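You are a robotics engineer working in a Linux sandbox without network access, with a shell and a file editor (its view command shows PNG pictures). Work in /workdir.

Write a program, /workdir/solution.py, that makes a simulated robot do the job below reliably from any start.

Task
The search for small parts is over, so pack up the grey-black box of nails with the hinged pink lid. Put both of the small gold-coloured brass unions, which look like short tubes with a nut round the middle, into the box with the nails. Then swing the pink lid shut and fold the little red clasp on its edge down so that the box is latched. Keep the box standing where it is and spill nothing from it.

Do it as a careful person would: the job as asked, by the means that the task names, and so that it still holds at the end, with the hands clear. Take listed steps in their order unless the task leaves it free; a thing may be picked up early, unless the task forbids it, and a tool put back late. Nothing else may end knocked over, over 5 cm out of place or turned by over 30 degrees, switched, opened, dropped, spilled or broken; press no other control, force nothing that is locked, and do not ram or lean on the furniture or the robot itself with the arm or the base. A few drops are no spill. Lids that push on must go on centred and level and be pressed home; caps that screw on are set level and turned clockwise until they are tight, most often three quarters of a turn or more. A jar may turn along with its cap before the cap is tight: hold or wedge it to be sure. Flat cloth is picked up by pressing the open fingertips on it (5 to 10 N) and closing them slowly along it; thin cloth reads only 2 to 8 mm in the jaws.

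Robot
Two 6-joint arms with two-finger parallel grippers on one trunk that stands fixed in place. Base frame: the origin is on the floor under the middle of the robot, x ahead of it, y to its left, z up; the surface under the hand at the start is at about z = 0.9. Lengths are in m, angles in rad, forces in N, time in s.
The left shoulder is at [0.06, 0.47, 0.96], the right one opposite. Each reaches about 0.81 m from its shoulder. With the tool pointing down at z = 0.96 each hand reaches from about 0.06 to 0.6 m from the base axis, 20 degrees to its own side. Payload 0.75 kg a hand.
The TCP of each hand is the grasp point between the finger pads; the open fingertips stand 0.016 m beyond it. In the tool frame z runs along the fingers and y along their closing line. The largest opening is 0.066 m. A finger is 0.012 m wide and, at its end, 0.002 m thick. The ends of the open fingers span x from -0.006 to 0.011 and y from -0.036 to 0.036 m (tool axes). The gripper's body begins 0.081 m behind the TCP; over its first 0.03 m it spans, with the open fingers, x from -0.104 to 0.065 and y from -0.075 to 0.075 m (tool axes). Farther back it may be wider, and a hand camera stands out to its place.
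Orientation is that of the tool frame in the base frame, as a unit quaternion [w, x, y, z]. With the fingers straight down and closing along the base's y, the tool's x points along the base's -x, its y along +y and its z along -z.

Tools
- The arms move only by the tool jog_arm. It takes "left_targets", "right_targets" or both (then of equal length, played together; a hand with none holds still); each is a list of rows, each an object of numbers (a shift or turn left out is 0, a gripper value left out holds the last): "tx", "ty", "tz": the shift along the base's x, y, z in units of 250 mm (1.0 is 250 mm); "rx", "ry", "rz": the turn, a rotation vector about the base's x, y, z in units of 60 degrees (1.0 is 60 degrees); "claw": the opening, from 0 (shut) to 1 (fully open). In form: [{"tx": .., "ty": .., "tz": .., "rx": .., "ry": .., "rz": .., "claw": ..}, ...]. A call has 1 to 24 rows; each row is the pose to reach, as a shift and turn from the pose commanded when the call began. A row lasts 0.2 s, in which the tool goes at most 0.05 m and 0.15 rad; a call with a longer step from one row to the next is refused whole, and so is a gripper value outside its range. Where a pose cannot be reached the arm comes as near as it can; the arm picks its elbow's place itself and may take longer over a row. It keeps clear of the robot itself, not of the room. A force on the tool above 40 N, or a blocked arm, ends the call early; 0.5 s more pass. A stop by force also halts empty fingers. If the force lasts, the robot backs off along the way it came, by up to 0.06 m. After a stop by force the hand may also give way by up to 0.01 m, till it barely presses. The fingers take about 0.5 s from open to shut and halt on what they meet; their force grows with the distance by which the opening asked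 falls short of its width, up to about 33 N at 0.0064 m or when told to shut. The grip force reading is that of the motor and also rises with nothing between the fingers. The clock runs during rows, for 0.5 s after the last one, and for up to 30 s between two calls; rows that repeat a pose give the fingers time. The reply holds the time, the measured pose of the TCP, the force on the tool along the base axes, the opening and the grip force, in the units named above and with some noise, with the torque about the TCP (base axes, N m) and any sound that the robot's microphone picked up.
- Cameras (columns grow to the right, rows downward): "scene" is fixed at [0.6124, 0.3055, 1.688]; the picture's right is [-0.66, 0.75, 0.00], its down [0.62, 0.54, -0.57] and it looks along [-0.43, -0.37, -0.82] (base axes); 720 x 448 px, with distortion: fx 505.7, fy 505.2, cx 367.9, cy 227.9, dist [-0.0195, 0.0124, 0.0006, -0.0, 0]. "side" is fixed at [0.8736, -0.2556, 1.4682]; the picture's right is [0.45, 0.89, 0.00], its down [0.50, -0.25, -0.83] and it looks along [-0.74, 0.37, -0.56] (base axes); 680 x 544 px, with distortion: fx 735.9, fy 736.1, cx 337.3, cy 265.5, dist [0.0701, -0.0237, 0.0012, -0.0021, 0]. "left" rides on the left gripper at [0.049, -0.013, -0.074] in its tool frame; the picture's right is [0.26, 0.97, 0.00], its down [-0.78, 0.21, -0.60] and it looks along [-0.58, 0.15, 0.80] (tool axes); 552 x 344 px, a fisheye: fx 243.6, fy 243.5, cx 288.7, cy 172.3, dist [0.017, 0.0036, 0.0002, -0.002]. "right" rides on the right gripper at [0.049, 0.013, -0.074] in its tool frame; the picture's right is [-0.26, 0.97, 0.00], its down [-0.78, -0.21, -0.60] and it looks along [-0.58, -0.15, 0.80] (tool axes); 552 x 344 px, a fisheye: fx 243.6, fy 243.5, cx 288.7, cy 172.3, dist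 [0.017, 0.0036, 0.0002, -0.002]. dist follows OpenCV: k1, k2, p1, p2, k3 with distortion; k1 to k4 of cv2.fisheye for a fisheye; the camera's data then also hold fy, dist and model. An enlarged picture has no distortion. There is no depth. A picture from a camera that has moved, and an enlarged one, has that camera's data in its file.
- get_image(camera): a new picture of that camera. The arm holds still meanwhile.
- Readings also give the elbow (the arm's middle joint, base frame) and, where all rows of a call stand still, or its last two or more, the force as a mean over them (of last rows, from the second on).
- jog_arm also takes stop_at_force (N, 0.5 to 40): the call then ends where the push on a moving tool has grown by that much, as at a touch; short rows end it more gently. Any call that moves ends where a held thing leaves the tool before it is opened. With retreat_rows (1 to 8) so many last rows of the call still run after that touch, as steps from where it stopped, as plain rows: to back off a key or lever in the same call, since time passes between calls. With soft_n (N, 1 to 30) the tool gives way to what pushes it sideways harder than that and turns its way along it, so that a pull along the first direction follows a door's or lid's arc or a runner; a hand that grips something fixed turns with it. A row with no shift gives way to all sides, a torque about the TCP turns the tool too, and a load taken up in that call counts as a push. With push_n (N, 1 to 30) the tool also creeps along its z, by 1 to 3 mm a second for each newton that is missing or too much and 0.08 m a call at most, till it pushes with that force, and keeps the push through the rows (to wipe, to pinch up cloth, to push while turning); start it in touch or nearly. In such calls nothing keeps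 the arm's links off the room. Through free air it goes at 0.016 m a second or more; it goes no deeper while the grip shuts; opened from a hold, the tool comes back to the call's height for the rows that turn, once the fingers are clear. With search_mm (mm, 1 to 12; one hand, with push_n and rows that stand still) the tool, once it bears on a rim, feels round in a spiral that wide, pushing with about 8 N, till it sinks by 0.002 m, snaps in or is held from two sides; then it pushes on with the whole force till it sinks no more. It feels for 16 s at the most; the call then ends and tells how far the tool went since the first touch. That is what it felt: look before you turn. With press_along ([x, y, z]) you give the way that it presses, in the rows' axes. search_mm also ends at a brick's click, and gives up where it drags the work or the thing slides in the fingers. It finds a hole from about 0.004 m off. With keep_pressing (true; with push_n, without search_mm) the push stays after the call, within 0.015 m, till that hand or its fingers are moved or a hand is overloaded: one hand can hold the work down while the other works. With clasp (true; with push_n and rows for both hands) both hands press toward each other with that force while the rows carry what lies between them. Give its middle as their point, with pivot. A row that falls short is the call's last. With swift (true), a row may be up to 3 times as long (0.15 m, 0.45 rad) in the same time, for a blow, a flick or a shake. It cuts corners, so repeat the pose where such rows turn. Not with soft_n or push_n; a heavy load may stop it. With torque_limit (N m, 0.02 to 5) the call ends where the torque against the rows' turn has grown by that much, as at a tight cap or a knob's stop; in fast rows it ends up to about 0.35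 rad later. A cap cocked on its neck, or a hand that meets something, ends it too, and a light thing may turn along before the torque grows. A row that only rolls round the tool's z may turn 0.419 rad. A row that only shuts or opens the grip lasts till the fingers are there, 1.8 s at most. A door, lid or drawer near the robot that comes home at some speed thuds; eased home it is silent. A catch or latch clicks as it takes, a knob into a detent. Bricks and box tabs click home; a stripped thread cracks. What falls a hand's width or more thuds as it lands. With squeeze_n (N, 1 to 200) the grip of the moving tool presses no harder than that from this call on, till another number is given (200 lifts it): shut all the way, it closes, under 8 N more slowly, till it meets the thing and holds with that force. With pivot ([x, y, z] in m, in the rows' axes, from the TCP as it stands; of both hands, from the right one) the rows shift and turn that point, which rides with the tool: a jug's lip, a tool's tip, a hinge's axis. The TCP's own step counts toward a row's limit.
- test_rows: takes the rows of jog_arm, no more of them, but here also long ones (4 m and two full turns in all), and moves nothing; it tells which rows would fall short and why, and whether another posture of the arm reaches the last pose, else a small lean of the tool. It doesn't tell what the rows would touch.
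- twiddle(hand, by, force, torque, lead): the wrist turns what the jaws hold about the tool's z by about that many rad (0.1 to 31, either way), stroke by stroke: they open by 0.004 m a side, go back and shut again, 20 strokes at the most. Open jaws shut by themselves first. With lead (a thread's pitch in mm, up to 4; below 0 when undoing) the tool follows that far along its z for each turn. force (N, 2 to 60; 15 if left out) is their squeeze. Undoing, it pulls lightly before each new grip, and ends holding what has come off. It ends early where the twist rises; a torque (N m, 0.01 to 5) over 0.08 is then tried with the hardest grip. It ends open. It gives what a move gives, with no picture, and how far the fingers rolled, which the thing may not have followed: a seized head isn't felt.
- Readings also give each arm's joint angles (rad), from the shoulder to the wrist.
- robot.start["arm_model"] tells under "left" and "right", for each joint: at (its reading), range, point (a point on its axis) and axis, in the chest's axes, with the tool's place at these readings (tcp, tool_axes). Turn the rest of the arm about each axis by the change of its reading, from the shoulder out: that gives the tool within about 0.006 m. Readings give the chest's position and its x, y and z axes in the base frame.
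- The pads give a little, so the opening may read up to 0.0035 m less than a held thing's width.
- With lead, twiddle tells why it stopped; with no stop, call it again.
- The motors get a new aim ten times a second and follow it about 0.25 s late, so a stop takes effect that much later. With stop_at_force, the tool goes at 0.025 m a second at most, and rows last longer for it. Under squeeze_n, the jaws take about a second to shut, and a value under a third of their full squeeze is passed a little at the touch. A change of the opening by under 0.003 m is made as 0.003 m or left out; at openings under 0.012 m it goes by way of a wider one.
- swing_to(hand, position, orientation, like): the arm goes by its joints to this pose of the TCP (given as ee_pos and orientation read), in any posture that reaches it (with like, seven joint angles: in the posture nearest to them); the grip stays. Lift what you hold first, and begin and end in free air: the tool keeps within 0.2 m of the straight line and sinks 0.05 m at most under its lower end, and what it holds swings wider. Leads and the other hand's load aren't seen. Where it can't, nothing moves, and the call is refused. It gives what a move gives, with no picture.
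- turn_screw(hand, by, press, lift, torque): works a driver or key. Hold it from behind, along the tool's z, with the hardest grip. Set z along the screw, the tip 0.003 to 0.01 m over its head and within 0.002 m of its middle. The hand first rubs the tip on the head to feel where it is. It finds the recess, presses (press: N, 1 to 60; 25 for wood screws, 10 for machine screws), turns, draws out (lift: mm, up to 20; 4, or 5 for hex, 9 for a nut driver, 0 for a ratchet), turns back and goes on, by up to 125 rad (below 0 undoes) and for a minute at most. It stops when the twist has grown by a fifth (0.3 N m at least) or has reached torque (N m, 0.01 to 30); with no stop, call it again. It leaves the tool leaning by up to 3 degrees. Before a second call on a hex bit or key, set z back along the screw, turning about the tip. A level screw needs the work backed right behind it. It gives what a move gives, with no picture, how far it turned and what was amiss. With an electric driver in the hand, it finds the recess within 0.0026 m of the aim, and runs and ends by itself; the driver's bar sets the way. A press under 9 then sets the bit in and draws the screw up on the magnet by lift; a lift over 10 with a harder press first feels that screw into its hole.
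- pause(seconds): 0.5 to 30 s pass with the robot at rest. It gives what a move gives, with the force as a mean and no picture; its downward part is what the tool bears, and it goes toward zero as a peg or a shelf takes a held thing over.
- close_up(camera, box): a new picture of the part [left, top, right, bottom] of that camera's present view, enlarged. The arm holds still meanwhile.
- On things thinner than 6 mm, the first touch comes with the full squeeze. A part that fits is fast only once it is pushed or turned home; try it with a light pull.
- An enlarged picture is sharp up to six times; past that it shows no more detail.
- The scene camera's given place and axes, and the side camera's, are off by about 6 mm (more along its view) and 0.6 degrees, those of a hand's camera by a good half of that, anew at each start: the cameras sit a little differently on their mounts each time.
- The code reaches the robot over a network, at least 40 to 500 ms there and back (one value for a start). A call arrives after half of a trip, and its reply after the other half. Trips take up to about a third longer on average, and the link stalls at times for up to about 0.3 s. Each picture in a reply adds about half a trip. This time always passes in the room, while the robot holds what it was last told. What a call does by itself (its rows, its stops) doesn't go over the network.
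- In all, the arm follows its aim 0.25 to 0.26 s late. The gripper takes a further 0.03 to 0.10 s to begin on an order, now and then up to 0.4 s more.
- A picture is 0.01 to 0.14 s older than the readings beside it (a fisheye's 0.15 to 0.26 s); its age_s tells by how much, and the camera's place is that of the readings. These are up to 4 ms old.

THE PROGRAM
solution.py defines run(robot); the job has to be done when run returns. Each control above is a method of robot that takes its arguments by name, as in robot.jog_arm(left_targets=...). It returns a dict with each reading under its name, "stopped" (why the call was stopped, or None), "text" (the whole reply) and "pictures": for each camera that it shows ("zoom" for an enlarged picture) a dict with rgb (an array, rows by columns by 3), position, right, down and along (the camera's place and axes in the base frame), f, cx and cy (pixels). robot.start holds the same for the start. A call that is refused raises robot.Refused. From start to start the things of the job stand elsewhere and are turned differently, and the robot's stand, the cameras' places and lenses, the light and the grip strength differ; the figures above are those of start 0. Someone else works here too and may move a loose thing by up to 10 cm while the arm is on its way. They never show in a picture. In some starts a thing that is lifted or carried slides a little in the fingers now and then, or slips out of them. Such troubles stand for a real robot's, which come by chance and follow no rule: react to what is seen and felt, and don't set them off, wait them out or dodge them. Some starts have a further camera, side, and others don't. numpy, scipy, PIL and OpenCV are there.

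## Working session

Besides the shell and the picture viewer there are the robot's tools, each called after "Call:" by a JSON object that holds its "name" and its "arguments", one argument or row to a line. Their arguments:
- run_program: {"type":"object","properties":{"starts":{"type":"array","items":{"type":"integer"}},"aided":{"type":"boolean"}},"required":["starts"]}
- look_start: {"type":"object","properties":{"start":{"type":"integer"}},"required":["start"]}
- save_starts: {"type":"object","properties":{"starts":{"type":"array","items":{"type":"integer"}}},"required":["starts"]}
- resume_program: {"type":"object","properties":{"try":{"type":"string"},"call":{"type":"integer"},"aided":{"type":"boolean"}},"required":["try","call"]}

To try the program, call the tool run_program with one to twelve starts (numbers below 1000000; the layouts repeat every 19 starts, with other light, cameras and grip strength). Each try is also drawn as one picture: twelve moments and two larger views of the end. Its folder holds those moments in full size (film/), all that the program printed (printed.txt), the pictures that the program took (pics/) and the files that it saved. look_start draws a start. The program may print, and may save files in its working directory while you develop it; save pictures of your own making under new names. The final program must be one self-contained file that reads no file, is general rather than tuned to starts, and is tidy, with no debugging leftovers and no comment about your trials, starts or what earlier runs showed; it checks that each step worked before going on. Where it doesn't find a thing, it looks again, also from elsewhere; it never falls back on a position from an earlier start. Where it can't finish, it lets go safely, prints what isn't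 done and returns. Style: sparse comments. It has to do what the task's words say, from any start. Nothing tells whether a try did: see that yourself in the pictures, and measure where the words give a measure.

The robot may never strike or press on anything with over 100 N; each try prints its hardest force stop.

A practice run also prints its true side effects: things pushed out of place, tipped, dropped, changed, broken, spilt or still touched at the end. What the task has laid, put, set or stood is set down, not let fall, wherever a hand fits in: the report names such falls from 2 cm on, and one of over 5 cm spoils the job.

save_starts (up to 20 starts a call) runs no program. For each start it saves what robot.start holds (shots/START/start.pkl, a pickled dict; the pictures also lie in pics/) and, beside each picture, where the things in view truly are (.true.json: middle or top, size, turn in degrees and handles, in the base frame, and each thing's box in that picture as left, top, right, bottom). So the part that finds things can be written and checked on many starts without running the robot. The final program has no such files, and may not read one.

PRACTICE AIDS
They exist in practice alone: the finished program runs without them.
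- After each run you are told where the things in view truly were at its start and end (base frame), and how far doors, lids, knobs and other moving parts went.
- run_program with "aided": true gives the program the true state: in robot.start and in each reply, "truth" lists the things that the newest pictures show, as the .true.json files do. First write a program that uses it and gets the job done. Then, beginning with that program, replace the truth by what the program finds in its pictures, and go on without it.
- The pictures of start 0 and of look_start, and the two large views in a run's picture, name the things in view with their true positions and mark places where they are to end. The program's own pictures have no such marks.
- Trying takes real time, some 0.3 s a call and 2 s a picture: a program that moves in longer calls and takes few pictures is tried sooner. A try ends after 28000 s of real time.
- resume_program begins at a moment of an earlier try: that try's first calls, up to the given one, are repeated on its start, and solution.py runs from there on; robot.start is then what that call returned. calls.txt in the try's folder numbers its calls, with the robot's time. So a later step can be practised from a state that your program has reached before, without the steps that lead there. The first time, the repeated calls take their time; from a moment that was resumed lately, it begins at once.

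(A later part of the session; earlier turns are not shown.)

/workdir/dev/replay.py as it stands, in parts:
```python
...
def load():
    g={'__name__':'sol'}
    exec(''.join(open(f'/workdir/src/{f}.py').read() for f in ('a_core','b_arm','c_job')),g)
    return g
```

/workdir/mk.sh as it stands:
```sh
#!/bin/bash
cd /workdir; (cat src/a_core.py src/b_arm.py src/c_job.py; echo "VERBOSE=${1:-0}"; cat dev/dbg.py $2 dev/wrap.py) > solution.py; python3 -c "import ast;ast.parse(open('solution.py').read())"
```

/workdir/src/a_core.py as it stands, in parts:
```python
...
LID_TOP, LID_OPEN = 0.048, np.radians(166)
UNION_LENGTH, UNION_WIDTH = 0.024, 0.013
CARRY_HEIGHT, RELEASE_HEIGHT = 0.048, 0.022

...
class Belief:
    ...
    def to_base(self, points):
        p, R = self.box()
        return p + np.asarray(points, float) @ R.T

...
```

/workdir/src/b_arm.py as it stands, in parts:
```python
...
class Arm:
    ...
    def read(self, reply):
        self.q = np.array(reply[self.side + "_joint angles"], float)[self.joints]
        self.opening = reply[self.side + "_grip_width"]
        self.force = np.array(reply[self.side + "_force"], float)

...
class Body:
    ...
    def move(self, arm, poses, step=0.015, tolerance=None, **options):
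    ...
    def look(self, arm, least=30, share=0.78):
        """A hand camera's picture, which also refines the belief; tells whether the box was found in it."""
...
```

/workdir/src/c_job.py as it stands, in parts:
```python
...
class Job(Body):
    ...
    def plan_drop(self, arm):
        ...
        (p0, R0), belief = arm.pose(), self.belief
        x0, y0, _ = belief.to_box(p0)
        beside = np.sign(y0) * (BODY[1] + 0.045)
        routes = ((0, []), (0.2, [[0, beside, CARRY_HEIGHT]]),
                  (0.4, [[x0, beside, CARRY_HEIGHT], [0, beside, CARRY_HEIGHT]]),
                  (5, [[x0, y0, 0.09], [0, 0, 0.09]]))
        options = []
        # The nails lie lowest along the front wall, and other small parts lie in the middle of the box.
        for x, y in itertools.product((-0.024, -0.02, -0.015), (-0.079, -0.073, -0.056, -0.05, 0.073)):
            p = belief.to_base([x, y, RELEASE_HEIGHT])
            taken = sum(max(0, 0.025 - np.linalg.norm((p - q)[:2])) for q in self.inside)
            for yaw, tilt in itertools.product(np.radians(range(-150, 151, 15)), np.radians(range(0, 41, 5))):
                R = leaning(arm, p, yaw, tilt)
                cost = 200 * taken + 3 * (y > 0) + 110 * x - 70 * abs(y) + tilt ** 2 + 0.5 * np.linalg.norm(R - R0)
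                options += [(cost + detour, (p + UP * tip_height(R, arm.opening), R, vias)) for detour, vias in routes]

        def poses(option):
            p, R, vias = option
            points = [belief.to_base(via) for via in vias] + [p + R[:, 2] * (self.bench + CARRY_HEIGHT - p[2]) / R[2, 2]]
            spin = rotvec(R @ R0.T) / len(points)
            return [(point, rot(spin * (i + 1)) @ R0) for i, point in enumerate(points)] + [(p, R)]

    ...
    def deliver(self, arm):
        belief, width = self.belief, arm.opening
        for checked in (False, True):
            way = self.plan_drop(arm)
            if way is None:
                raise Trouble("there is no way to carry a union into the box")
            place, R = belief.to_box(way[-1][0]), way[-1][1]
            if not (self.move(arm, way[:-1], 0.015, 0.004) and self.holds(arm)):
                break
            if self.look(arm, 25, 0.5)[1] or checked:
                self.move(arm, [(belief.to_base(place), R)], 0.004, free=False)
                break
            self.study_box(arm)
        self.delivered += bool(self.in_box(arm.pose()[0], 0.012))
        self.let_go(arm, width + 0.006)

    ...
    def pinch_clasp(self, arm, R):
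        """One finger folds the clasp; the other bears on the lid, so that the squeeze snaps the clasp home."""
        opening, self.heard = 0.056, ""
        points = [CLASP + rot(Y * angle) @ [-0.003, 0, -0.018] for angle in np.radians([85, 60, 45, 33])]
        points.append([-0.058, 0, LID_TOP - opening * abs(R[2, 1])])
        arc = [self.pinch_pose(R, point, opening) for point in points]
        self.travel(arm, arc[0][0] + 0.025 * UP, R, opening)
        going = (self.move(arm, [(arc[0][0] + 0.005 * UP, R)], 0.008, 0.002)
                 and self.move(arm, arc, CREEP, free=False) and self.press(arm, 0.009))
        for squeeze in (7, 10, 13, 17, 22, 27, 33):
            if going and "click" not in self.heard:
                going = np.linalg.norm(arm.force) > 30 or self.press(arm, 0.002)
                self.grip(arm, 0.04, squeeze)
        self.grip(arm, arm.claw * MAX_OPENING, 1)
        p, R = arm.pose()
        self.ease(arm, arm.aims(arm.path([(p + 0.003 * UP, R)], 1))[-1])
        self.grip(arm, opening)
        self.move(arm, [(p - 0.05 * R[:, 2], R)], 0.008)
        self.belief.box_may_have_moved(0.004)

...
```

```bash
cd /workdir; cat > dev/clasp.py <<'E'
import sys,pickle,numpy as np
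L=pickle.load(open(f'runs/{sys.argv[1]}/log.pkl','rb'))
for i in range(int(sys.argv[2]),int(sys.argv[3])):
    n,k,r=L[i]
    if n!='jog_arm': print(i,n); continue
    side=[s for s in ('left','right') if s+'_targets' in k][0]
    T={t['name']:t for t in r.get('truth',[])}
    f=lambda n,key:T[n][key] if n in T else None
    print(i,side[0],len(k[side+'_targets']),'sq',k.get('squeeze_n'),'p',r[side+'_ee_pos'],'F',r[side+'_force'],'w',r[side+'_grip_width'],r[side+'_finger_force'],'box',f('nail box','centre'),f('nail box','yaw'),'lid',f('nail box lid','now'),'clasp',f('nail box clasp','now'))
E
python3 dev/clasp.py 033_start1 141 167; python3 dev/clasp.py 033_start1 176 194
```

```text
141 get_image
142 r 16 sq None p [0.3186, -0.0268, 1.0282] F [0.8, 3.2, 6.2] w 0.0558 0.1 box [0.36, -0.033, 0.917] -92.0 lid -0.0 clasp 60.0
143 r 3 sq None p [0.3188, -0.0259, 1.0011] F [7.5, 21.3, 3.7] w 0.0558 0.0 box [0.36, -0.033, 0.917] -92.0 lid -0.0 clasp 60.0
144 r 4 sq None p [0.3193, -0.0262, 0.9833] F [1.2, 2.4, 6.5] w 0.0558 0.0 box [0.36, -0.033, 0.917] -92.0 lid -0.0 clasp 60.0
145 r 14 sq None p [0.3225, -0.0261, 0.9558] F [1.4, 4.5, 6.6] w 0.0558 0.3 box [0.36, -0.033, 0.917] -92.0 lid -0.0 clasp 30.5
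146 r 5 sq None p [0.3243, -0.0241, 0.9549] F [1.7, 6.6, 14.7] w 0.0564 1.3 box [0.362, -0.031, 0.917] -92.0 lid -0.0 clasp 30.5
147 r 2 sq None p [0.3248, -0.0236, 0.9548] F [2.0, 9.1, 17.4] w 0.0564 2.4 box [0.363, -0.03, 0.917] -92.0 lid -0.0 clasp 30.5
148 r 3 sq 7 p [0.3257, -0.0234, 0.9554] F [-0.5, -3.9, 11.5] w 0.0545 7.2 box [0.363, -0.03, 0.917] -92.0 lid -0.0 clasp 30.0
149 r 2 sq None p [0.3257, -0.0234, 0.9554] F [0.4, 1.4, 14.5] w 0.0545 7.5 box [0.363, -0.03, 0.917] -92.0 lid -0.0 clasp 30.0
150 r 3 sq 10 p [0.3257, -0.0234, 0.9554] F [0.7, 5.6, 15.4] w 0.0541 8.4 box [0.363, -0.03, 0.917] -92.0 lid -0.0 clasp 29.9
151 r 2 sq None p [0.3259, -0.0232, 0.9553] F [1.5, 6.6, 18.9] w 0.0541 7.8 box [0.363, -0.03, 0.917] -92.0 lid -0.0 clasp 29.6
152 r 3 sq 13 p [0.326, -0.0231, 0.9552] F [2.2, 9.5, 18.5] w 0.0538 14.2 box [0.363, -0.03, 0.917] -92.0 lid -0.0 clasp 28.9
153 r 2 sq None p [0.3261, -0.023, 0.9552] F [-1.0, 2.7, 19.2] w 0.0538 13.8 box [0.363, -0.03, 0.917] -92.0 lid -0.0 clasp 28.9
154 r 3 sq 17 p [0.3261, -0.023, 0.9553] F [-2.4, -3.9, 15.0] w 0.0538 16.9 box [0.363, -0.03, 0.917] -92.0 lid -0.0 clasp 28.8
155 r 2 sq None p [0.3262, -0.023, 0.9553] F [-1.0, 0.8, 18.1] w 0.0538 16.6 box [0.363, -0.03, 0.917] -92.0 lid -0.0 clasp 28.8
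156 r 3 sq 22 p [0.3262, -0.023, 0.9553] F [-0.5, 0.0, 18.5] w 0.0538 16.4 box [0.363, -0.03, 0.917] -92.0 lid -0.0 clasp 28.8
157 r 2 sq None p [0.3263, -0.0232, 0.9553] F [-0.4, 3.5, 21.2] w 0.0538 16.9 box [0.363, -0.029, 0.917] -92.0 lid -0.0 clasp 28.7
158 r 3 sq 27 p [0.3265, -0.023, 0.9553] F [-0.7, 4.2, 21.2] w 0.0535 27.5 box [0.363, -0.029, 0.917] -92.0 lid -0.0 clasp 28.3
159 r 2 sq None p [0.3267, -0.0227, 0.955] F [1.2, 9.7, 23.5] w 0.0535 26.8 box [0.364, -0.029, 0.917] -92.0 lid -0.0 clasp 27.8
160 r 3 sq 33 p [0.3268, -0.0226, 0.955] F [1.2, 7.8, 23.9] w 0.0535 26.6 box [0.364, -0.029, 0.917] -92.0 lid -0.0 clasp 27.6
161 r 3 sq 1 p [0.3265, -0.0225, 0.955] F [-1.9, 0.2, 20.5] w 0.0545 3.3 box [0.364, -0.029, 0.917] -92.0 lid -0.0 clasp 27.7
162 r 18 sq None p [0.3264, -0.0232, 0.9603] F [1.8, 1.8, -6.1] w 0.0505 1.6 box [0.364, -0.029, 0.917] -92.0 lid 3.8 clasp 19.9
163 r 3 sq 200 p [0.3262, -0.0232, 0.9605] F [4.1, 12.0, -1.8] w 0.0554 0.1 box [0.364, -0.029, 0.917] -92.0 lid -0.0 clasp 19.8
164 r 7 sq None p [0.3022, -0.0236, 0.9976] F [1.6, 0.9, -8.6] w 0.0554 0.1 box [0.364, -0.029, 0.917] -92.0 lid -0.0 clasp 19.8
165 r 19 sq None p [0.3201, -0.0448, 1.0606] F [5.0, 11.6, 0.0] w 0.0657 0.1 box [0.364, -0.029, 0.917] -92.0 lid -0.0 clasp 19.8
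166 r 2 sq None p [0.3191, -0.0459, 1.0621] F [8.9, 19.8, 8.2] w 0.0657 0.1 box [0.364, -0.029, 0.917] -92.0 lid -0.0 clasp 19.8
176 r 2 sq None p [0.3267, -0.0205, 0.9541] F [-0.5, 4.2, 13.5] w 0.0564 3.2 box [0.366, -0.027, 0.917] -92.0 lid -0.0 clasp 19.8
177 r 3 sq 7 p [0.33, -0.0207, 0.9561] F [-0.3, -6.0, 10.1] w 0.0475 5.5 box [0.365, -0.027, 0.917] -92.0 lid -0.0 clasp 9.7
178 r 2 sq None p [0.33, -0.0207, 0.9561] F [0.3, -2.8, 13.0] w 0.0475 5.8 box [0.365, -0.027, 0.917] -92.0 lid -0.0 clasp 9.7
179 r 3 sq 10 p [0.3302, -0.0207, 0.9561] F [2.1, 5.9, 17.1] w 0.0469 8.4 box [0.365, -0.027, 0.917] -92.0 lid -0.0 clasp 8.9
180 r 2 sq None p [0.3302, -0.0205, 0.9561] F [2.9, 7.6, 18.9] w 0.0469 8.4 box [0.365, -0.027, 0.917] -92.0 lid -0.0 clasp 8.8
181 r 3 sq 13 p [0.3305, -0.0204, 0.9563] F [3.0, 8.1, 20.2] w 0.0459 12.8 box [0.365, -0.027, 0.917] -92.0 lid -0.0 clasp 7.2
182 r 2 sq None p [0.3305, -0.0202, 0.9563] F [3.6, 8.0, 20.7] w 0.0459 12.5 box [0.365, -0.027, 0.917] -92.0 lid -0.0 clasp 7.1
183 r 3 sq 17 p [0.3307, -0.02, 0.9563] F [2.7, 5.4, 19.5] w 0.0459 12.5 box [0.365, -0.027, 0.917] -92.0 lid -0.0 clasp 7.0
184 r 2 sq None p [0.3307, -0.0198, 0.9563] F [1.9, 7.2, 22.4] w 0.0459 12.0 box [0.365, -0.026, 0.917] -92.0 lid -0.0 clasp 6.9
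185 r 3 sq 22 p [0.3308, -0.0197, 0.9563] F [2.2, 5.9, 22.3] w 0.0459 12.4 box [0.365, -0.026, 0.917] -92.0 lid -0.0 clasp 6.8
186 r 2 sq None p [0.3308, -0.0196, 0.9563] F [4.2, 8.5, 24.5] w 0.0459 11.9 box [0.365, -0.026, 0.917] -92.0 lid -0.0 clasp 6.5
187 r 3 sq 27 p [0.3308, -0.0195, 0.9563] F [2.7, 8.2, 23.9] w 0.0459 12.1 box [0.365, -0.026, 0.917] -92.0 lid -0.0 clasp 6.4
188 r 2 sq None p [0.3308, -0.0193, 0.9564] F [2.2, 7.2, 25.4] w 0.0455 11.7 box [0.365, -0.026, 0.917] -92.0 lid -0.0 clasp 6.2
189 r 3 sq 33 p [0.3316, -0.0193, 0.9568] F [3.0, 5.8, 24.6] w 0.0439 6.6 box [0.365, -0.026, 0.917] -92.0 lid -0.0 clasp -0.0
190 r 3 sq 1 p [0.3307, -0.0187, 0.9562] F [2.5, 2.3, 21.7] w 0.0465 4.6 box [0.365, -0.026, 0.917] -92.0 lid -0.0 clasp -0.0
191 r 18 sq None p [0.3296, -0.0198, 0.9585] F [2.6, 6.7, -5.2] w 0.0393 0.2 box [0.366, -0.026, 0.917] -92.0 lid 0.1 clasp -0.0
192 r 3 sq 200 p [0.3298, -0.0196, 0.9593] F [4.1, 11.0, -2.8] w 0.0564 0.0 box [0.366, -0.026, 0.917] -92.0 lid -0.0 clasp -0.0
193 r 7 sq None p [0.3044, -0.0206, 0.9991] F [1.4, -0.7, -7.3] w 0.0564 0.1 box [0.366, -0.026, 0.917] -92.0 lid -0.0 clasp -0.0
```

```bash
cd /workdir; cat > dev/clasp2.py <<'E'
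import sys,pickle,numpy as np
for run in sys.argv[1:]:
    L=pickle.load(open(f'runs/{run}/log.pkl','rb'))
    for i0 in [i for i,l in enumerate(L) if l[1].get('squeeze_n')==7]:
        o=[]
        for i in range(i0-4,len(L)):
            n,k,r=L[i]
            if n!='jog_arm': continue
            side=[s for s in ('left','right') if s+'_targets' in k][0]
            T={t['name']:t for t in r.get('truth',[])}; c=T['nail box clasp']['now'] if 'nail box clasp' in T else None
            if k.get('squeeze_n')==1: break
            if i<i0-1: o.append(f'{c}')
            elif k.get('squeeze_n'): o.append(f"[{r[side+'_finger_force']:.0f}N {r[side+'_grip_width']*1e3:.0f} {c}]")
        print(run[4:],side[0],*o)
E
python3 dev/clasp2.py $(cd runs; ls -d 029* 032* 033*)
```

```text
start12 r 60.0 25.7 25.7 [6N 49 9.8] [8N 48 8.7] [11N 47 7.1] [13N 45 -0.0]
start17 r 60.0 26.8 26.7 [5N 55 25.6] [8N 48 7.1] [11N 45 -0.0]
start4 r 59.9 26.5 26.5 [5N 50 9.6] [8N 48 7.2] [11N 46 -0.0]
start5 r 59.9 23.6 23.6 [8N 50 8.6] [8N 50 8.6] [12N 49 7.4] [16N 46 -0.0]
start0 r 60.0 25.4 25.4 [5N 55 24.9] [9N 54 24.6] [11N 48 7.6] [15N 45 -0.0]
start1 r 60.0 28.7 28.7 [5N 55 28.6] [8N 55 28.3] [14N 54 27.3] [17N 54 26.9] [17N 54 26.9] [14N 45 -0.0]
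start2 r 59.9 28.0 28.0 [5N 55 28.3] [9N 55 27.9] [12N 55 26.8] [16N 54 25.9] [13N 44 -0.0]
start3 r 60.0 32.0 32.0 [8N 54 30.7] [8N 54 30.5] [4N 52 15.1] [10N 43 -0.0]
start6 r 60.0 31.3 31.3 [8N 54 30.6] [8N 54 30.5] [13N 53 29.2] [16N 53 28.9] [19N 53 28.5] [11N 43 -0.0]
start7 r 60.0 28.0 28.0 [6N 47 9.5] [10N 47 8.2] [8N 44 -0.0]
start8 r 60.0 24.8 24.8 [5N 49 10.2] [8N 48 9.3] [12N 48 8.4] [14N 47 7.3] [13N 45 -0.0]
start9 r 59.9 28.0 26.6 [7N 47 8.2] [8N 46 7.2] [12N 44 -0.0]
start1 r 60.0 30.5 30.5 [7N 54 30.0] [8N 54 29.9] [14N 54 28.9] [17N 54 28.8] [16N 54 28.8] [28N 54 28.3] [27N 54 27.6]
start1 r 19.8 19.8 19.8 [6N 48 9.7] [8N 47 8.9] [13N 46 7.2] [12N 46 7.0] [12N 46 6.8] [12N 46 6.4] [7N 44 -0.0]
start11 r 59.9 27.2 27.2 [4N 48 10.3] [10N 47 7.8] [13N 46 7.5] [15N 46 6.6] [12N 44 -0.0]
start13 r 59.9 25.8 25.8 [6N 55 24.6] [9N 55 23.9] [5N 46 -0.0]
start14 r 60.0 29.6 29.1 [4N 55 29.0] [9N 55 28.6] [12N 54 27.9] [16N 54 27.6] [20N 54 26.1] [13N 44 -0.0]
start15 r 59.9 26.0 26.0 [5N 55 24.6] [6N 49 9.1] [12N 48 6.7] [18N 45 -0.0]
start16 r 60.0 24.0 24.0 [6N 50 8.9] [10N 48 6.6] [12N 46 -0.0]
start3 r 60.0 33.2 32.3 [8N 54 31.7] [7N 54 31.2] [13N 53 30.5] [16N 53 30.4] [19N 53 29.9] [10N 43 -0.0]
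start4 r 59.9 22.9 22.6 [6N 50 9.1] [8N 49 7.5] [12N 46 -0.0]
```

```bash
cd /workdir; python3 - <<'E'
def sub(f,a,b):
    s=open(f).read(); assert s.count(a)==1,(f,a,s.count(a)); open(f,'w').write(s.replace(a,b)) 
A,B,C='src/a_core.py','src/b_arm.py','src/c_job.py'
sub(C,"np.radians([85, 60, 45, 33])","np.radians([85, 60, 42, 25])")
sub(C,"[-0.058, 0, LID_TOP","[-0.0545, 0, LID_TOP")
sub(C,"self.look(arm, 25, 0.5)[1]","self.look(arm, 10, 0.55)[1]")
sub(C,"self.move(arm, [(belief.to_base(place), R)], 0.004, free=False)","self.move(arm, [(belief.to_base(place), R)], 0.004, 0.003)")
sub(A,"RELEASE_HEIGHT = 0.048, 0.022","RELEASE_HEIGHT = 0.048, 0.02")
sub(C,"(-0.079, -0.073, -0.056, -0.05, 0.073)","(-0.079, -0.073, -0.056, -0.051, -0.046, 0.073)")
sub(C,"max(0, 0.025 - np.linalg.norm((p - q)[:2]))","max(0, 0.023 - np.linalg.norm((p - q)[:2]))")
sub(C,"cost = 200 * taken + 3 * (y > 0) + 110 * x - 70 * abs(y)","cost = 1000 * taken + 4 * (y > 0) + 110 * x - 50 * abs(y)")
E
./mk.sh -1
```

```text
(no output)
```

Call:
{"name": "run_program", "arguments": {
  "starts": [1,6,10,12,17,18,5,7],
  "aided": true
}}

```text
start 1: the program ran to its end; ended at 216 s after 111 calls; force stops 0; side effects: none; picture: runs/034_start1/film.png
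truly, at the start (base frame, m): brass union middle [0.385, 0.223, 0.906], turned -132.0 degrees; nail box middle [0.359, -0.03, 0.917], turned -90.0 degrees; brass union middle [0.351, -0.216, 0.906], turned 177.0 degrees; nail box lid middle [0.454, -0.03, 0.935], turned to 166.0 degrees (shut 0.0, open 166.0); nail box clasp middle [0.507, -0.03, 0.953], turned to 60.0 degrees (shut 0.0, open 60.0); rusty nail middle [0.339, 0.034, 0.914], turned -65.0 degrees; rusty nail middle [0.343, 0.025, 0.917], turned -128.0 degrees; rusty nail middle [0.359, 0.033, 0.916], turned 45.0 degrees; rusty nail middle [0.328, 0.032, 0.906], turned -88.0 degrees; rusty nail middle [0.338, 0.03, 0.909], turned -124.0 degrees; rusty nail middle [0.352, 0.029, 0.913], turned 120.0 degrees; rusty nail middle [0.349, 0.029, 0.91], turned 67.0 degrees; rusty nail middle [0.339, 0.03, 0.906], turned 93.0 degrees; rusty nail middle [0.366, 0.027, 0.913], turned -77.0 degrees; rusty nail middle [0.348, 0.027, 0.906], turned -85.0 degrees; rusty nail middle [0.358, 0.029, 0.909], turned -106.0 degrees
truly, at the end (base frame, m): brass union middle [0.333, -0.057, 0.91], turned 173.0 degrees; nail box middle [0.361, -0.023, 0.917], turned -92.0 degrees; nail box lid middle [0.362, -0.023, 0.946], turned to -0.0 degrees (shut 0.0, open 166.0); nail box clasp middle [0.314, -0.021, 0.933], turned to -0.0 degrees (shut 0.0, open 60.0); vice jaw middle [0.234, -0.65, 0.97], slid to 0.0 (shut 0.0, open 0.08); vice screw bar middle [0.16, -0.65, 0.946], turned to 0.0 degrees (shut 0.0, open 200.0); counting scale tare button middle [0.584, -0.205, 0.919], slid to -0.0 (shut 0.0, open 0.002); steel parts dish middle [0.65, -0.37, 0.921], turned -90.0 degrees; sponge middle [0.65, -0.55, 0.916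]
truly, parts that move: nail box lid turns from 0 (shut) to 166 (open) degrees: 166 at the start, -0 to 166 on the way, -0 at the end; nail box clasp turns from 0 (shut) to 60 (open) degrees: 60 at the start, -0 to 60 on the way, -0 at the end; vice jaw slides from 0 (shut) to 80 (open) mm: 0 at the start, 0 to 0 on the way, 0 at the end; vice screw bar turns from 0 (shut) to 200 (open) degrees: 0 at the start, 0 to 0 on the way, 0 at the end; counting scale tare button slides from 0 (shut) to 2 (open) mm: -0 at the start, -0 to -0 on the way, -0 at the end
   N 36 [-16,-66,10] 46->84 [-2,-65,13] 4->45 [2,-61,10] 32->56
[37] let_go r w0.0116 at [-26.  -73.7  19.5] tilt 0 [([26, 253, 6], 48), ([-24, -75, 26], 173)] -> [([27, 253, 6], 48), ([-25, -73, 15], 176)]
[40] count_inside [array([-27.7, -70.6,  18. ])]
   N 61 [-22,-49,10] 88->2
[63] let_go l w0.0116 at [-24.1 -42.4   8.5] tilt 23 [([-24, -38, 18], 162), ([-26, -73, 14], 179)] -> [([-27, -34, 10], 174), ([-27, -75, 14], 0)]
   LOOK FAILED l False [(68, 68, 0.1), (76, 135, 2.2)] box [360.1 -27.2 900.4] 0.3
[69] count_inside [array([-26., -32.,  18.]), array([-25., -70.,  18.])]
   >> 81 ['heard: thud']
   N 87 [-2,-65,13] 4->8 [24,-66,13] 81->108
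   >> 103 ['heard: click']
[110] clasp_angle 0
Both unions are in the box, and the box is shut and latched.

start 6: the program ran to its end; ended at 256 s after 126 calls; force stops 0; side effects: none; picture: runs/034_start6/film.png
truly, at the start (base frame, m): brass union middle [0.292, 0.22, 0.906], turned 113.0 degrees; nail box middle [0.359, -0.03, 0.917], turned -90.0 degrees; brass union middle [0.318, -0.181, 0.906], turned 15.0 degrees; nail box lid middle [0.454, -0.03, 0.935], turned to 166.0 degrees (shut 0.0, open 166.0); nail box clasp middle [0.507, -0.03, 0.953], turned to 60.0 degrees (shut 0.0, open 60.0); rusty nail middle [0.337, -0.079, 0.91], turned -128.0 degrees; rusty nail middle [0.332, -0.093, 0.906], turned -87.0 degrees; rusty nail middle [0.339, 0.034, 0.914], turned -65.0 degrees; rusty nail middle [0.343, -0.096, 0.91], turned -120.0 degrees; rusty nail middle [0.343, 0.025, 0.917], turned -128.0 degrees; rusty nail middle [0.357, -0.095, 0.913], turned 116.0 degrees; rusty nail middle [0.341, -0.094, 0.906], turned 91.0 degrees; rusty nail middle [0.359, 0.033, 0.916], turned 45.0 degrees; rusty nail middle [0.355, -0.086, 0.909], turned 67.0 degrees; rusty nail middle [0.364, -0.092, 0.913], turned -69.0 degrees; rusty nail middle [0.328, 0.032, 0.906], turned -88.0 degrees
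truly, at the end (base frame, m): brass union middle [0.34, -0.105, 0.916], turned 158.0 degrees; nail box middle [0.367, -0.031, 0.917], turned -91.0 degrees; brass union middle [0.34, -0.081, 0.916], turned -3.0 degrees; nail box lid middle [0.368, -0.031, 0.946], turned to -0.0 degrees (shut 0.0, open 166.0); nail box clasp middle [0.32, -0.03, 0.933], turned to -0.0 degrees (shut 0.0, open 60.0); vice jaw middle [0.235, -0.65, 0.97], slid to 0.0 (shut 0.0, open 0.08); vice screw bar middle [0.16, -0.65, 0.946], turned to 0.0 degrees (shut 0.0, open 200.0); rusty nail middle [0.366, -0.105, 0.912], turned 124.0 degrees; rusty nail middle [0.349, -0.096, 0.909], turned -122.0 degrees; rusty nail middle [0.349, -0.094, 0.906], turned 90.0 degrees; rusty nail middle [0.339, -0.093, 0.906], turned -88.0 degrees; rusty nail middle [0.381, -0.097, 0.912], turned 96.0 degrees; rusty nail middle [0.371, -0.093, 0.912], turned -69.0 degrees; rusty nail middle [0.363, -0.089, 0.909], turned 70.0 degrees; rusty nail middle [0.392, -0.099, 0.912], turned -122.0 degrees; rusty nail middle [0.367, -0.092, 0.909], turned -107.0 degrees
truly, parts that move: nail box lid turns from 0 (shut) to 166 (open) degrees: 166 at the start, -0 to 166 on the way, -0 at the end; nail box clasp turns from 0 (shut) to 60 (open) degrees: 60 at the start, -0 to 60 on the way, -0 at the end; vice jaw slides from 0 (shut) to 80 (open) mm: 0 at the start, 0 to 0 on the way, 0 at the end; vice screw bar turns from 0 (shut) to 200 (open) degrees: 0 at the start, 0 to 0 on the way, 0 at the end
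[31] let_go l w0.0 at [-67.8 250.1  -1.7] tilt 0 [([-11, 310, 6], 110), ([-41, -151, 6], 15)] -> [([-11, 310, 6], 110), ([-41, -151, 6], 15)]
[34] count_inside []
   N 56 [-16,-66,10] 46->7 [2,-61,10] 32->57
[57] let_go l w0.0128 at [-20.2 -78.5  23.9] tilt 35 [([-22, -75, 31], 166), ([-41, -151, 6], 15)] -> [([-25, -74, 16], 159), ([-40, -151, 6], 15)]
[60] count_inside [array([-25.6, -72.8,  18. ])]
   N 80 [-4,-56,9] 66->45
[81] let_go r w0.0126 at [-19.5 -51.9  19.9] tilt 0 [([-25, -74, 16], 159), ([-17, -53, 25], 9)] -> [([-25, -74, 16], 159), ([-26, -51, 16], 177)]
[84] count_inside [array([-27.4, -51.1,  18. ]), array([-26.2, -73.3,  18. ])]
   >> 96 ['heard: thud']
   N 99 [-1,6,16] 18->66
   N 102 [24,-66,13] 81->108
   N 110 [-1,6,16] 18->61
   N 112 [-1,6,16] 18->52
   >> 118 ['heard: click']
   N 120 [-15,-5,9] 8->45 [-1,6,16] 18->48
[125] clasp_angle 0
   N 126 [-2,-65,13] 4->48
Both unions are in the box, and the box is shut and latched.

start 10: the program ran to its end; ended at 236 s after 110 calls; force stops 0; side effects: none; picture: runs/034_start10/film.png
truly, at the start (base frame, m): brass union middle [0.556, 0.176, 0.906], turned 77.0 degrees; nail box middle [0.408, -0.08, 0.917], turned -90.0 degrees; brass union middle [0.463, -0.251, 0.906], turned 51.0 degrees; nail box lid middle [0.504, -0.08, 0.935], turned to 166.0 degrees (shut 0.0, open 166.0); nail box clasp middle [0.557, -0.08, 0.953], turned to 60.0 degrees (shut 0.0, open 60.0); rusty nail middle [0.382, -0.143, 0.906], turned -87.0 degrees; rusty nail middle [0.387, -0.129, 0.91], turned -128.0 degrees; rusty nail middle [0.393, -0.146, 0.91], turned -120.0 degrees; rusty nail middle [0.391, -0.144, 0.906], turned 91.0 degrees; rusty nail middle [0.407, -0.145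, 0.913], turned 116.0 degrees; rusty nail middle [0.405, -0.136, 0.909], turned 67.0 degrees; rusty nail middle [0.397, -0.136, 0.906], turned -82.0 degrees; rusty nail middle [0.414, -0.142, 0.913], turned -69.0 degrees; rusty nail middle [0.401, -0.141, 0.906], turned -84.0 degrees; rusty nail middle [0.411, -0.141, 0.91], turned -104.0 degrees; rusty nail middle [0.425, -0.145, 0.912], turned 96.0 degrees
truly, at the end (base frame, m): brass union middle [0.395, -0.132, 0.916], turned 139.0 degrees; nail box middle [0.416, -0.081, 0.917], turned -91.0 degrees; brass union middle [0.389, -0.154, 0.914], turned 26.0 degrees; nail box lid middle [0.417, -0.081, 0.946], turned to -0.0 degrees (shut 0.0, open 166.0); nail box clasp middle [0.37, -0.079, 0.933], turned to -0.0 degrees (shut 0.0, open 60.0); vice jaw middle [0.284, -0.7, 0.97], slid to 0.0 (shut 0.0, open 0.08); vice screw bar middle [0.21, -0.7, 0.946], turned to 0.0 degrees (shut 0.0, open 200.0); rusty nail middle [0.398, -0.144, 0.906], turned 92.0 degrees; rusty nail middle [0.403, -0.147, 0.91], turned -112.0 degrees; rusty nail middle [0.389, -0.143, 0.906], turned -86.0 degrees; rusty nail middle [0.414, -0.145, 0.912], turned 108.0 degrees; rusty nail middle [0.412, -0.14, 0.909], turned 73.0 degrees; rusty nail middle [0.431, -0.146, 0.912], turned 96.0 degrees; rusty nail middle [0.42, -0.142, 0.912], turned -71.0 degrees; rusty nail middle [0.408, -0.141, 0.906], turned -85.0 degrees; rusty nail middle [0.417, -0.141, 0.909], turned -107.0 degrees
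truly, parts that move: nail box lid turns from 0 (shut) to 166 (open) degrees: 166 at the start, -0 to 166 on the way, -0 at the end; nail box clasp turns from 0 (shut) to 60 (open) degrees: 60 at the start, -0 to 60 on the way, -0 at the end; vice jaw slides from 0 (shut) to 80 (open) mm: 0 at the start, 0 to 0 on the way, 0 at the end; vice screw bar turns from 0 (shut) to 200 (open) degrees: 0 at the start, 0 to 0 on the way, 0 at the end
   N 35 [2,-61,10] 32->56
[36] let_go r w0.0129 at [-24.4 -73.3  17.8] tilt 1 [([148, 256, 6], 77), ([-24, -75, 25], 13)] -> [([148, 256, 6], 77), ([-25, -75, 14], 25)]
[39] count_inside [array([-25.2, -73.2,  18. ])]
   N 66 [-22,-49,10] 88->47
[67] let_go l w0.0129 at [-20.6 -49.3  24.3] tilt 40 [([-16, -49, 30], 147), ([-25, -75, 14], 25)] -> [([-20, -53, 17], 139), ([-25, -75, 14], 25)]
[70] count_inside [array([-21.5, -55.6,  18. ]), array([-27.7, -75.2,  18. ])]
   >> 80 ['heard: thud']
   N 83 [-1,6,16] 18->166
   N 96 [-1,6,16] 18->170
   N 99 [-1,6,16] 18->166
   >> 102 ['heard: click']
[109] clasp_angle 2
Both unions are in the box, and the box is shut and latched.

start 12: the program ran to its end; ended at 232 s after 108 calls; force stops 0; side effects: none; picture: runs/034_start12/film.png
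truly, at the start (base frame, m): brass union middle [0.276, 0.006, 0.906], turned 150.0 degrees; nail box middle [0.359, -0.08, 0.917], turned -90.0 degrees; brass union middle [0.407, -0.321, 0.906], turned 112.0 degrees; nail box lid middle [0.454, -0.08, 0.935], turned to 166.0 degrees (shut 0.0, open 166.0); nail box clasp middle [0.507, -0.08, 0.953], turned to 60.0 degrees (shut 0.0, open 60.0); rusty nail middle [0.343, -0.146, 0.91], turned -120.0 degrees; rusty nail middle [0.357, -0.145, 0.913], turned 116.0 degrees; rusty nail middle [0.332, -0.143, 0.906], turned -87.0 degrees; rusty nail middle [0.341, -0.144, 0.906], turned 91.0 degrees; rusty nail middle [0.337, -0.129, 0.91], turned -128.0 degrees; rusty nail middle [0.364, -0.142, 0.913], turned -69.0 degrees; rusty nail middle [0.355, -0.136, 0.909], turned 67.0 degrees; rusty nail middle [0.361, -0.141, 0.91], turned -104.0 degrees; rusty nail middle [0.375, -0.145, 0.912], turned 96.0 degrees; rusty nail middle [0.352, -0.14, 0.906], turned -84.0 degrees; rusty nail middle [0.347, -0.136, 0.906], turned -82.0 degrees
truly, at the end (base frame, m): brass union middle [0.342, -0.137, 0.917], turned 156.0 degrees; nail box middle [0.364, -0.08, 0.917], turned -91.0 degrees; brass union middle [0.348, -0.162, 0.916], turned 102.0 degrees; nail box lid middle [0.365, -0.08, 0.946], turned to -0.0 degrees (shut 0.0, open 166.0); nail box clasp middle [0.318, -0.079, 0.933], turned to -0.0 degrees (shut 0.0, open 60.0); rusty nail middle [0.363, -0.145, 0.912], turned 110.0 degrees; rusty nail middle [0.348, -0.145, 0.909], turned -123.0 degrees; rusty nail middle [0.345, -0.143, 0.906], turned 90.0 degrees; rusty nail middle [0.337, -0.142, 0.906], turned -88.0 degrees; rusty nail middle [0.379, -0.146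, 0.912], turned 96.0 degrees; vice jaw middle [0.235, -0.7, 0.97], slid to 0.0 (shut 0.0, open 0.08); rusty nail middle [0.369, -0.142, 0.912], turned -69.0 degrees; rusty nail middle [0.366, -0.141, 0.909], turned -105.0 degrees; rusty nail middle [0.39, -0.148, 0.912], turned -122.0 degrees; rusty nail middle [0.358, -0.14, 0.906], turned -83.0 degrees; rusty nail middle [0.362, -0.135, 0.909], turned 72.0 degrees
truly, parts that move: nail box lid turns from 0 (shut) to 166 (open) degrees: 166 at the start, -0 to 166 on the way, -0 at the end; nail box clasp turns from 0 (shut) to 60 (open) degrees: 60 at the start, -0 to 60 on the way, -0 at the end; vice jaw slides from 0 (shut) to 80 (open) mm: 0 at the start, 0 to 0 on the way, 0 at the end
[35] let_go r w0.0129 at [-14.8 -77.3  20.4] tilt 0 [([-83, 86, 6], 150), ([-14, -78, 26], 92)] -> [([-83, 86, 6], 150), ([-16, -80, 17], 101)]
[39] count_inside [array([-18.1, -78.6,  18. ])]
   N 61 [-22,-49,10] 88->46
[62] let_go l w0.0129 at [-19.5 -56.1  24.7] tilt 40 [([-19, -53, 31], 162), ([-16, -80, 17], 101)] -> [([-22, -57, 17], 157), ([-15, -82, 16], 102)]
[65] count_inside [array([-21.1, -59.2,  18. ]), array([-16.1, -83.6,  18. ])]
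   >> 77 ['heard: thud']
   N 80 [-1,6,16] 18->167
   N 83 [24,-66,13] 81->109
   N 95 [-1,6,16] 18->164
   >> 99 ['heard: click']
[107] clasp_angle 1
Both unions are in the box, and the box is shut and latched.

start 17: the program ran to its end; ended at 242 s after 108 calls; force stops 0; side effects: none; picture: runs/034_start17/film.png
truly, at the start (base frame, m): brass union middle [0.276, 0.191, 0.906], turned 67.0 degrees; nail box middle [0.359, -0.03, 0.917], turned -90.0 degrees; brass union middle [0.381, -0.269, 0.906], turned -112.0 degrees; nail box lid middle [0.454, -0.03, 0.935], turned to 166.0 degrees (shut 0.0, open 166.0); nail box clasp middle [0.507, -0.03, 0.953], turned to 60.0 degrees (shut 0.0, open 60.0); rusty nail middle [0.339, 0.034, 0.914], turned -65.0 degrees; rusty nail middle [0.343, 0.025, 0.917], turned -128.0 degrees; rusty nail middle [0.359, 0.033, 0.916], turned 45.0 degrees; rusty nail middle [0.338, 0.03, 0.909], turned -124.0 degrees; rusty nail middle [0.328, 0.032, 0.906], turned -88.0 degrees; rusty nail middle [0.352, 0.03, 0.913], turned 120.0 degrees; rusty nail middle [0.349, 0.029, 0.91], turned 67.0 degrees; rusty nail middle [0.339, 0.03, 0.906], turned 93.0 degrees; rusty nail middle [0.366, 0.027, 0.913], turned -77.0 degrees; rusty nail middle [0.348, 0.027, 0.906], turned -85.0 degrees; rusty nail middle [0.358, 0.029, 0.909], turned -106.0 degrees
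truly, at the end (base frame, m): brass union middle [0.339, -0.105, 0.915], turned -178.0 degrees; nail box middle [0.367, -0.032, 0.917], turned -92.0 degrees; brass union middle [0.34, -0.079, 0.916], turned -167.0 degrees; nail box lid middle [0.368, -0.032, 0.946], turned to -0.0 degrees (shut 0.0, open 166.0); nail box clasp middle [0.32, -0.031, 0.933], turned to -0.0 degrees (shut 0.0, open 60.0); vice jaw middle [0.235, -0.65, 0.97], slid to 0.0 (shut 0.0, open 0.08); vice screw bar middle [0.16, -0.65, 0.946], turned to 0.0 degrees (shut 0.0, open 200.0); rusty nail middle [0.362, -0.103, 0.912], turned 126.0 degrees; rusty nail middle [0.349, -0.097, 0.909], turned -121.0 degrees; rusty nail middle [0.348, -0.095, 0.906], turned 90.0 degrees; rusty nail middle [0.381, -0.098, 0.912], turned 95.0 degrees; rusty nail middle [0.339, -0.094, 0.906], turned -89.0 degrees; rusty nail middle [0.37, -0.095, 0.912], turned -70.0 degrees; rusty nail middle [0.361, -0.091, 0.909], turned 71.0 degrees; rusty nail middle [0.368, -0.095, 0.906], turned 92.0 degrees; rusty nail middle [0.392, -0.101, 0.912], turned -123.0 degrees
truly, parts that move: nail box lid turns from 0 (shut) to 166 (open) degrees: 166 at the start, -0 to 166 on the way, -0 at the end; nail box clasp turns from 0 (shut) to 60 (open) degrees: 60 at the start, -0 to 60 on the way, -0 at the end; vice jaw slides from 0 (shut) to 80 (open) mm: 0 at the start, 0 to 0 on the way, 0 at the end; vice screw bar turns from 0 (shut) to 200 (open) degrees: 0 at the start, 0 to 0 on the way, 0 at the end
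   N 43 [2,-61,10] 32->57
[44] let_go l w0.0113 at [-23.9 -78.   26.1] tilt 30 [([-22, -76, 33], 179), ([22, -239, 6], 68)] -> [([-26, -74, 16], 1), ([23, -239, 6], 68)]
[47] count_inside [array([-25.5, -70.9,  18. ])]
[67] let_go r w0.0129 at [-23.7 -47.4  21.8] tilt 0 [([-26, -74, 16], 1), ([-20, -47, 28], 10)] -> [([-26, -74, 16], 2), ([-25, -47, 17], 14)]
[70] count_inside [array([-24.3, -46.7,  18. ]), array([-25. , -73.6,  18. ])]
   >> 82 ['heard: thud']
   N 88 [24,-66,13] 81->108
   N 89 [-1,6,16] 18->27
   N 98 [-1,6,16] 18->14
   >> 100 ['heard: click']
   N 102 [-1,6,16] 18->17
[107] clasp_angle 1
Both unions are in the box, and the box is shut and latched.

start 18: the program ran to its end; ended at 387 s after 157 calls; force stops 0; side effects: none; picture: runs/034_start18/film.png
truly, at the start (base frame, m): brass union middle [0.543, 0.136, 0.906], turned 24.0 degrees; nail box middle [0.409, -0.08, 0.917], turned -90.0 degrees; brass union middle [0.441, -0.314, 0.906], turned -34.0 degrees; nail box lid middle [0.504, -0.08, 0.935], turned to 166.0 degrees (shut 0.0, open 166.0); nail box clasp middle [0.557, -0.08, 0.953], turned to 60.0 degrees (shut 0.0, open 60.0); rusty nail middle [0.382, -0.143, 0.906], turned -87.0 degrees; rusty nail middle [0.393, -0.146, 0.91], turned -120.0 degrees; rusty nail middle [0.391, -0.144, 0.906], turned 91.0 degrees; rusty nail middle [0.387, -0.129, 0.91], turned -128.0 degrees; rusty nail middle [0.407, -0.145, 0.913], turned 116.0 degrees; rusty nail middle [0.389, -0.016, 0.914], turned -65.0 degrees; rusty nail middle [0.393, -0.025, 0.917], turned -128.0 degrees; rusty nail middle [0.405, -0.136, 0.909], turned 67.0 degrees; rusty nail middle [0.378, -0.018, 0.906], turned -88.0 degrees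; rusty nail middle [0.397, -0.136, 0.906], turned -82.0 degrees; rusty nail middle [0.414, -0.142, 0.913], turned -69.0 degrees
truly, at the end (base frame, m): brass union middle [0.397, -0.136, 0.917], turned -32.0 degrees; nail box middle [0.418, -0.08, 0.917], turned -91.0 degrees; brass union middle [0.39, -0.152, 0.915], turned -9.0 degrees; nail box lid middle [0.419, -0.08, 0.946], turned to -0.0 degrees (shut 0.0, open 166.0); nail box clasp middle [0.371, -0.079, 0.933], turned to -0.0 degrees (shut 0.0, open 60.0); vice jaw middle [0.285, -0.7, 0.97], slid to 0.0 (shut 0.0, open 0.08); rusty nail middle [0.401, -0.145, 0.909], turned -119.0 degrees; rusty nail middle [0.4, -0.143, 0.906], turned 91.0 degrees; rusty nail middle [0.39, -0.142, 0.906], turned -88.0 degrees; rusty nail middle [0.415, -0.145, 0.912], turned 111.0 degrees; vice screw bar middle [0.21, -0.7, 0.946], turned to 0.0 degrees (shut 0.0, open 200.0); rusty nail middle [0.432, -0.146, 0.912], turned 96.0 degrees; rusty nail middle [0.421, -0.142, 0.912], turned -69.0 degrees; rusty nail middle [0.409, -0.14, 0.906], turned -85.0 degrees; rusty nail middle [0.413, -0.136, 0.909], turned 70.0 degrees; rusty nail middle [0.417, -0.141, 0.909], turned -107.0 degrees
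truly, parts that move: nail box lid turns from 0 (shut) to 166 (open) degrees: 166 at the start, -0 to 166 on the way, -0 at the end; nail box clasp turns from 0 (shut) to 60 (open) degrees: 60 at the start, -0 to 60 on the way, -0 at the end; vice jaw slides from 0 (shut) to 80 (open) mm: 0 at the start, 0 to 0 on the way, 0 at the end; vice screw bar turns from 0 (shut) to 200 (open) degrees: 0 at the start, 0 to 0 on the way, 0 at the end; counting scale tare button slides from 0 (shut) to 2 (open) mm: -0 at the start, -0 to -0 on the way, -0 at the end
   N 43 [-16,-66,10] 46->23 [2,-61,10] 32->57
[44] let_go r w0.013 at [-24.6 -73.7  19.5] tilt 0 [([134, 216, 6], 24), ([-21, -75, 25], 179)] -> [([134, 216, 6], 24), ([-26, -73, 15], 170)]
[47] count_inside [array([-24.3, -72.2,  18. ])]
   N 69 [-16,-66,10] 46->44 [-4,-56,9] 66->44
[70] let_go l w0.013 at [-19.8 -50.2  23.8] tilt 40 [([-16, -51, 28], 153), ([-26, -73, 15], 170)] -> [([-20, -56, 18], 148), ([-26, -72, 16], 173)]
[73] count_inside [array([-21.3, -60.8,  18. ])]
   >> 131 ['heard: thud']
   N 138 [-1,6,16] 18->61
   N 147 [-1,6,16] 18->55
   >> 149 ['heard: click']
[156] clasp_angle -1
Both unions are in the box, and the box is shut and latched.

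start 5: the program ran to its end; ended at 220 s after 110 calls; force stops 0; side effects: none; picture: runs/034_start5/film.png
truly, at the start (base frame, m): brass union middle [0.276, 0.144, 0.906], turned -33.0 degrees; nail box middle [0.359, -0.03, 0.917], turned -90.0 degrees; brass union middle [0.411, -0.196, 0.906], turned -94.0 degrees; nail box lid middle [0.454, -0.03, 0.935], turned to 166.0 degrees (shut 0.0, open 166.0); nail box clasp middle [0.507, -0.03, 0.953], turned to 60.0 degrees (shut 0.0, open 60.0); rusty nail middle [0.332, -0.093, 0.906], turned -87.0 degrees; rusty nail middle [0.343, -0.096, 0.91], turned -120.0 degrees; rusty nail middle [0.337, -0.079, 0.91], turned -128.0 degrees; rusty nail middle [0.341, -0.094, 0.906], turned 91.0 degrees; rusty nail middle [0.357, -0.095, 0.913], turned 116.0 degrees; rusty nail middle [0.339, 0.034, 0.914], turned -65.0 degrees; rusty nail middle [0.355, -0.086, 0.909], turned 67.0 degrees; rusty nail middle [0.364, -0.092, 0.913], turned -69.0 degrees; rusty nail middle [0.347, -0.086, 0.906], turned -82.0 degrees; rusty nail middle [0.343, 0.025, 0.917], turned -128.0 degrees; rusty nail middle [0.352, -0.09, 0.906], turned -84.0 degrees
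truly, at the end (base frame, m): brass union middle [0.343, -0.086, 0.917], turned 3.0 degrees; nail box middle [0.368, -0.029, 0.917], turned -92.0 degrees; brass union middle [0.337, -0.114, 0.913], turned -106.0 degrees; nail box lid middle [0.369, -0.029, 0.946], turned to -0.0 degrees (shut 0.0, open 166.0); nail box clasp middle [0.321, -0.028, 0.933], turned to -0.0 degrees (shut 0.0, open 60.0); vice jaw middle [0.234, -0.65, 0.97], slid to 0.0 (shut 0.0, open 0.08); vice screw bar middle [0.16, -0.65, 0.946], turned to 0.0 degrees (shut 0.0, open 200.0); rusty nail middle [0.364, -0.094, 0.912], turned 110.0 degrees; rusty nail middle [0.348, -0.092, 0.906], turned 88.0 degrees; rusty nail middle [0.345, -0.091, 0.909], turned -137.0 degrees; rusty nail middle [0.382, -0.095, 0.912], turned 95.0 degrees; rusty nail middle [0.339, -0.091, 0.906], turned -88.0 degrees; rusty nail middle [0.371, -0.093, 0.912], turned -68.0 degrees; rusty nail middle [0.369, -0.091, 0.906], turned 93.0 degrees; rusty nail middle [0.393, -0.098, 0.912], turned -122.0 degrees; rusty nail middle [0.362, -0.086, 0.909], turned 66.0 degrees
truly, parts that move: nail box lid turns from 0 (shut) to 166 (open) degrees: 166 at the start, -0 to 166 on the way, -0 at the end; nail box clasp turns from 0 (shut) to 60 (open) degrees: 60 at the start, -0 to 60 on the way, -0 at the end; vice jaw slides from 0 (shut) to 80 (open) mm: 0 at the start, 0 to 0 on the way, 0 at the end; vice screw bar turns from 0 (shut) to 200 (open) degrees: 0 at the start, 0 to 0 on the way, 0 at the end
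   N 35 [-4,-56,9] 66->41
[36] let_go r w0.013 at [-16.  -79.   20.6] tilt 0 [([-83, 174, 6], 147), ([-15, -78, 26], 82)] -> [([-83, 174, 6], 147), ([-19, -80, 17], 76)]
[39] count_inside [array([-19.9, -78.9,  18. ])]
   N 62 [-22,-49,10] 88->46
[63] let_go l w0.013 at [-24.7 -56.   25.2] tilt 25 [([-23, -54, 33], 179), ([-19, -80, 17], 76)] -> [([-23, -57, 17], 5), ([-19, -80, 17], 76)]
[66] count_inside [array([-23.3, -57.7,  18. ]), array([-21.1, -81.3,  18. ])]
   >> 80 ['heard: thud']
   N 83 [-1,6,16] 18->166
   N 86 [24,-66,13] 81->108
   >> 102 ['heard: click']
[109] clasp_angle 0
Both unions are in the box, and the box is shut and latched.

start 7: the program ran to its end; ended at 222 s after 109 calls; force stops 0; side effects: none; picture: runs/034_start7/film.png
truly, at the start (base frame, m): brass union middle [0.459, 0.125, 0.906], turned 20.0 degrees; nail box middle [0.359, -0.03, 0.917], turned -90.0 degrees; brass union middle [0.496, -0.213, 0.906], turned 62.0 degrees; nail box lid middle [0.454, -0.03, 0.935], turned to 166.0 degrees (shut 0.0, open 166.0); nail box clasp middle [0.507, -0.03, 0.953], turned to 60.0 degrees (shut 0.0, open 60.0); rusty nail middle [0.339, 0.034, 0.914], turned -65.0 degrees; rusty nail middle [0.343, 0.025, 0.917], turned -128.0 degrees; rusty nail middle [0.328, 0.032, 0.906], turned -88.0 degrees; rusty nail middle [0.359, 0.033, 0.916], turned 45.0 degrees; rusty nail middle [0.338, 0.03, 0.909], turned -124.0 degrees; rusty nail middle [0.357, -0.095, 0.913], turned 116.0 degrees; rusty nail middle [0.343, -0.096, 0.91], turned -120.0 degrees; rusty nail middle [0.352, 0.029, 0.913], turned 120.0 degrees; rusty nail middle [0.349, 0.029, 0.91], turned 67.0 degrees; rusty nail middle [0.339, 0.03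, 0.906], turned 93.0 degrees; rusty nail middle [0.364, -0.092, 0.913], turned -69.0 degrees
truly, at the end (base frame, m): brass union middle [0.342, -0.106, 0.914], turned 8.0 degrees; nail box middle [0.37, -0.03, 0.917], turned -92.0 degrees; brass union middle [0.359, -0.078, 0.92], turned 6.0 degrees; nail box lid middle [0.371, -0.03, 0.946], turned to -0.0 degrees (shut 0.0, open 166.0); nail box clasp middle [0.324, -0.029, 0.933], turned to -0.0 degrees (shut 0.0, open 60.0); vice jaw middle [0.234, -0.65, 0.97], slid to 0.0 (shut 0.0, open 0.08); vice screw bar middle [0.16, -0.65, 0.946], turned to 0.0 degrees (shut 0.0, open 200.0); rusty nail middle [0.362, -0.097, 0.914], turned 125.0 degrees; rusty nail middle [0.352, -0.093, 0.906], turned 90.0 degrees; rusty nail middle [0.352, -0.094, 0.909], turned -108.0 degrees; rusty nail middle [0.384, -0.096, 0.912], turned 95.0 degrees; rusty nail middle [0.342, -0.092, 0.906], turned -88.0 degrees; rusty nail middle [0.372, -0.091, 0.912], turned -71.0 degrees; rusty nail middle [0.395, -0.099, 0.912], turned -123.0 degrees; rusty nail middle [0.37, -0.091, 0.909], turned -107.0 degrees; rusty nail middle [0.365, -0.086, 0.909], turned 69.0 degrees
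truly, parts that move: nail box lid turns from 0 (shut) to 166 (open) degrees: 166 at the start, -0 to 166 on the way, -0 at the end; nail box clasp turns from 0 (shut) to 60 (open) degrees: 60 at the start, -0 to 60 on the way, -0 at the end; vice jaw slides from 0 (shut) to 80 (open) mm: 0 at the start, 0 to 0 on the way, 0 at the end; vice screw bar turns from 0 (shut) to 200 (open) degrees: 0 at the start, 0 to 0 on the way, 0 at the end; counting scale tare button slides from 0 (shut) to 2 (open) mm: -0 at the start, -0 to -0 on the way, -0 at the end
   N 37 [-16,-66,10] 46->23
[38] let_go l w0.0128 at [-26.1 -78.9  25.5] tilt 30 [([-25, -76, 31], 179), ([138, -183, 6], 62)] -> [([-25, -77, 14], 6), ([138, -183, 6], 62)]
[41] count_inside [array([-26. , -69.3,  18. ])]
[62] let_go r w0.0132 at [-14.1 -47.1  21.4] tilt 1 [([-25, -77, 14], 6), ([-9, -49, 28], 10)] -> [([-25, -77, 15], 9), ([-8, -49, 21], 7)]
[65] count_inside [array([-10.1, -47.6,  18. ]), array([-22.9, -76.1,  18. ])]
   >> 78 ['heard: thud']
   N 82 [-1,6,16] 18->74
   N 95 [-1,6,16] 18->55
   >> 101 ['heard: click']
   N 103 [-1,6,16] 18->48
[108] clasp_angle 2
   N 109 [24,-66,13] 81->108 [2,-61,10] 32->53 [-4,-56,9] 66->43
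Both unions are in the box, and the box is shut and latched.
```

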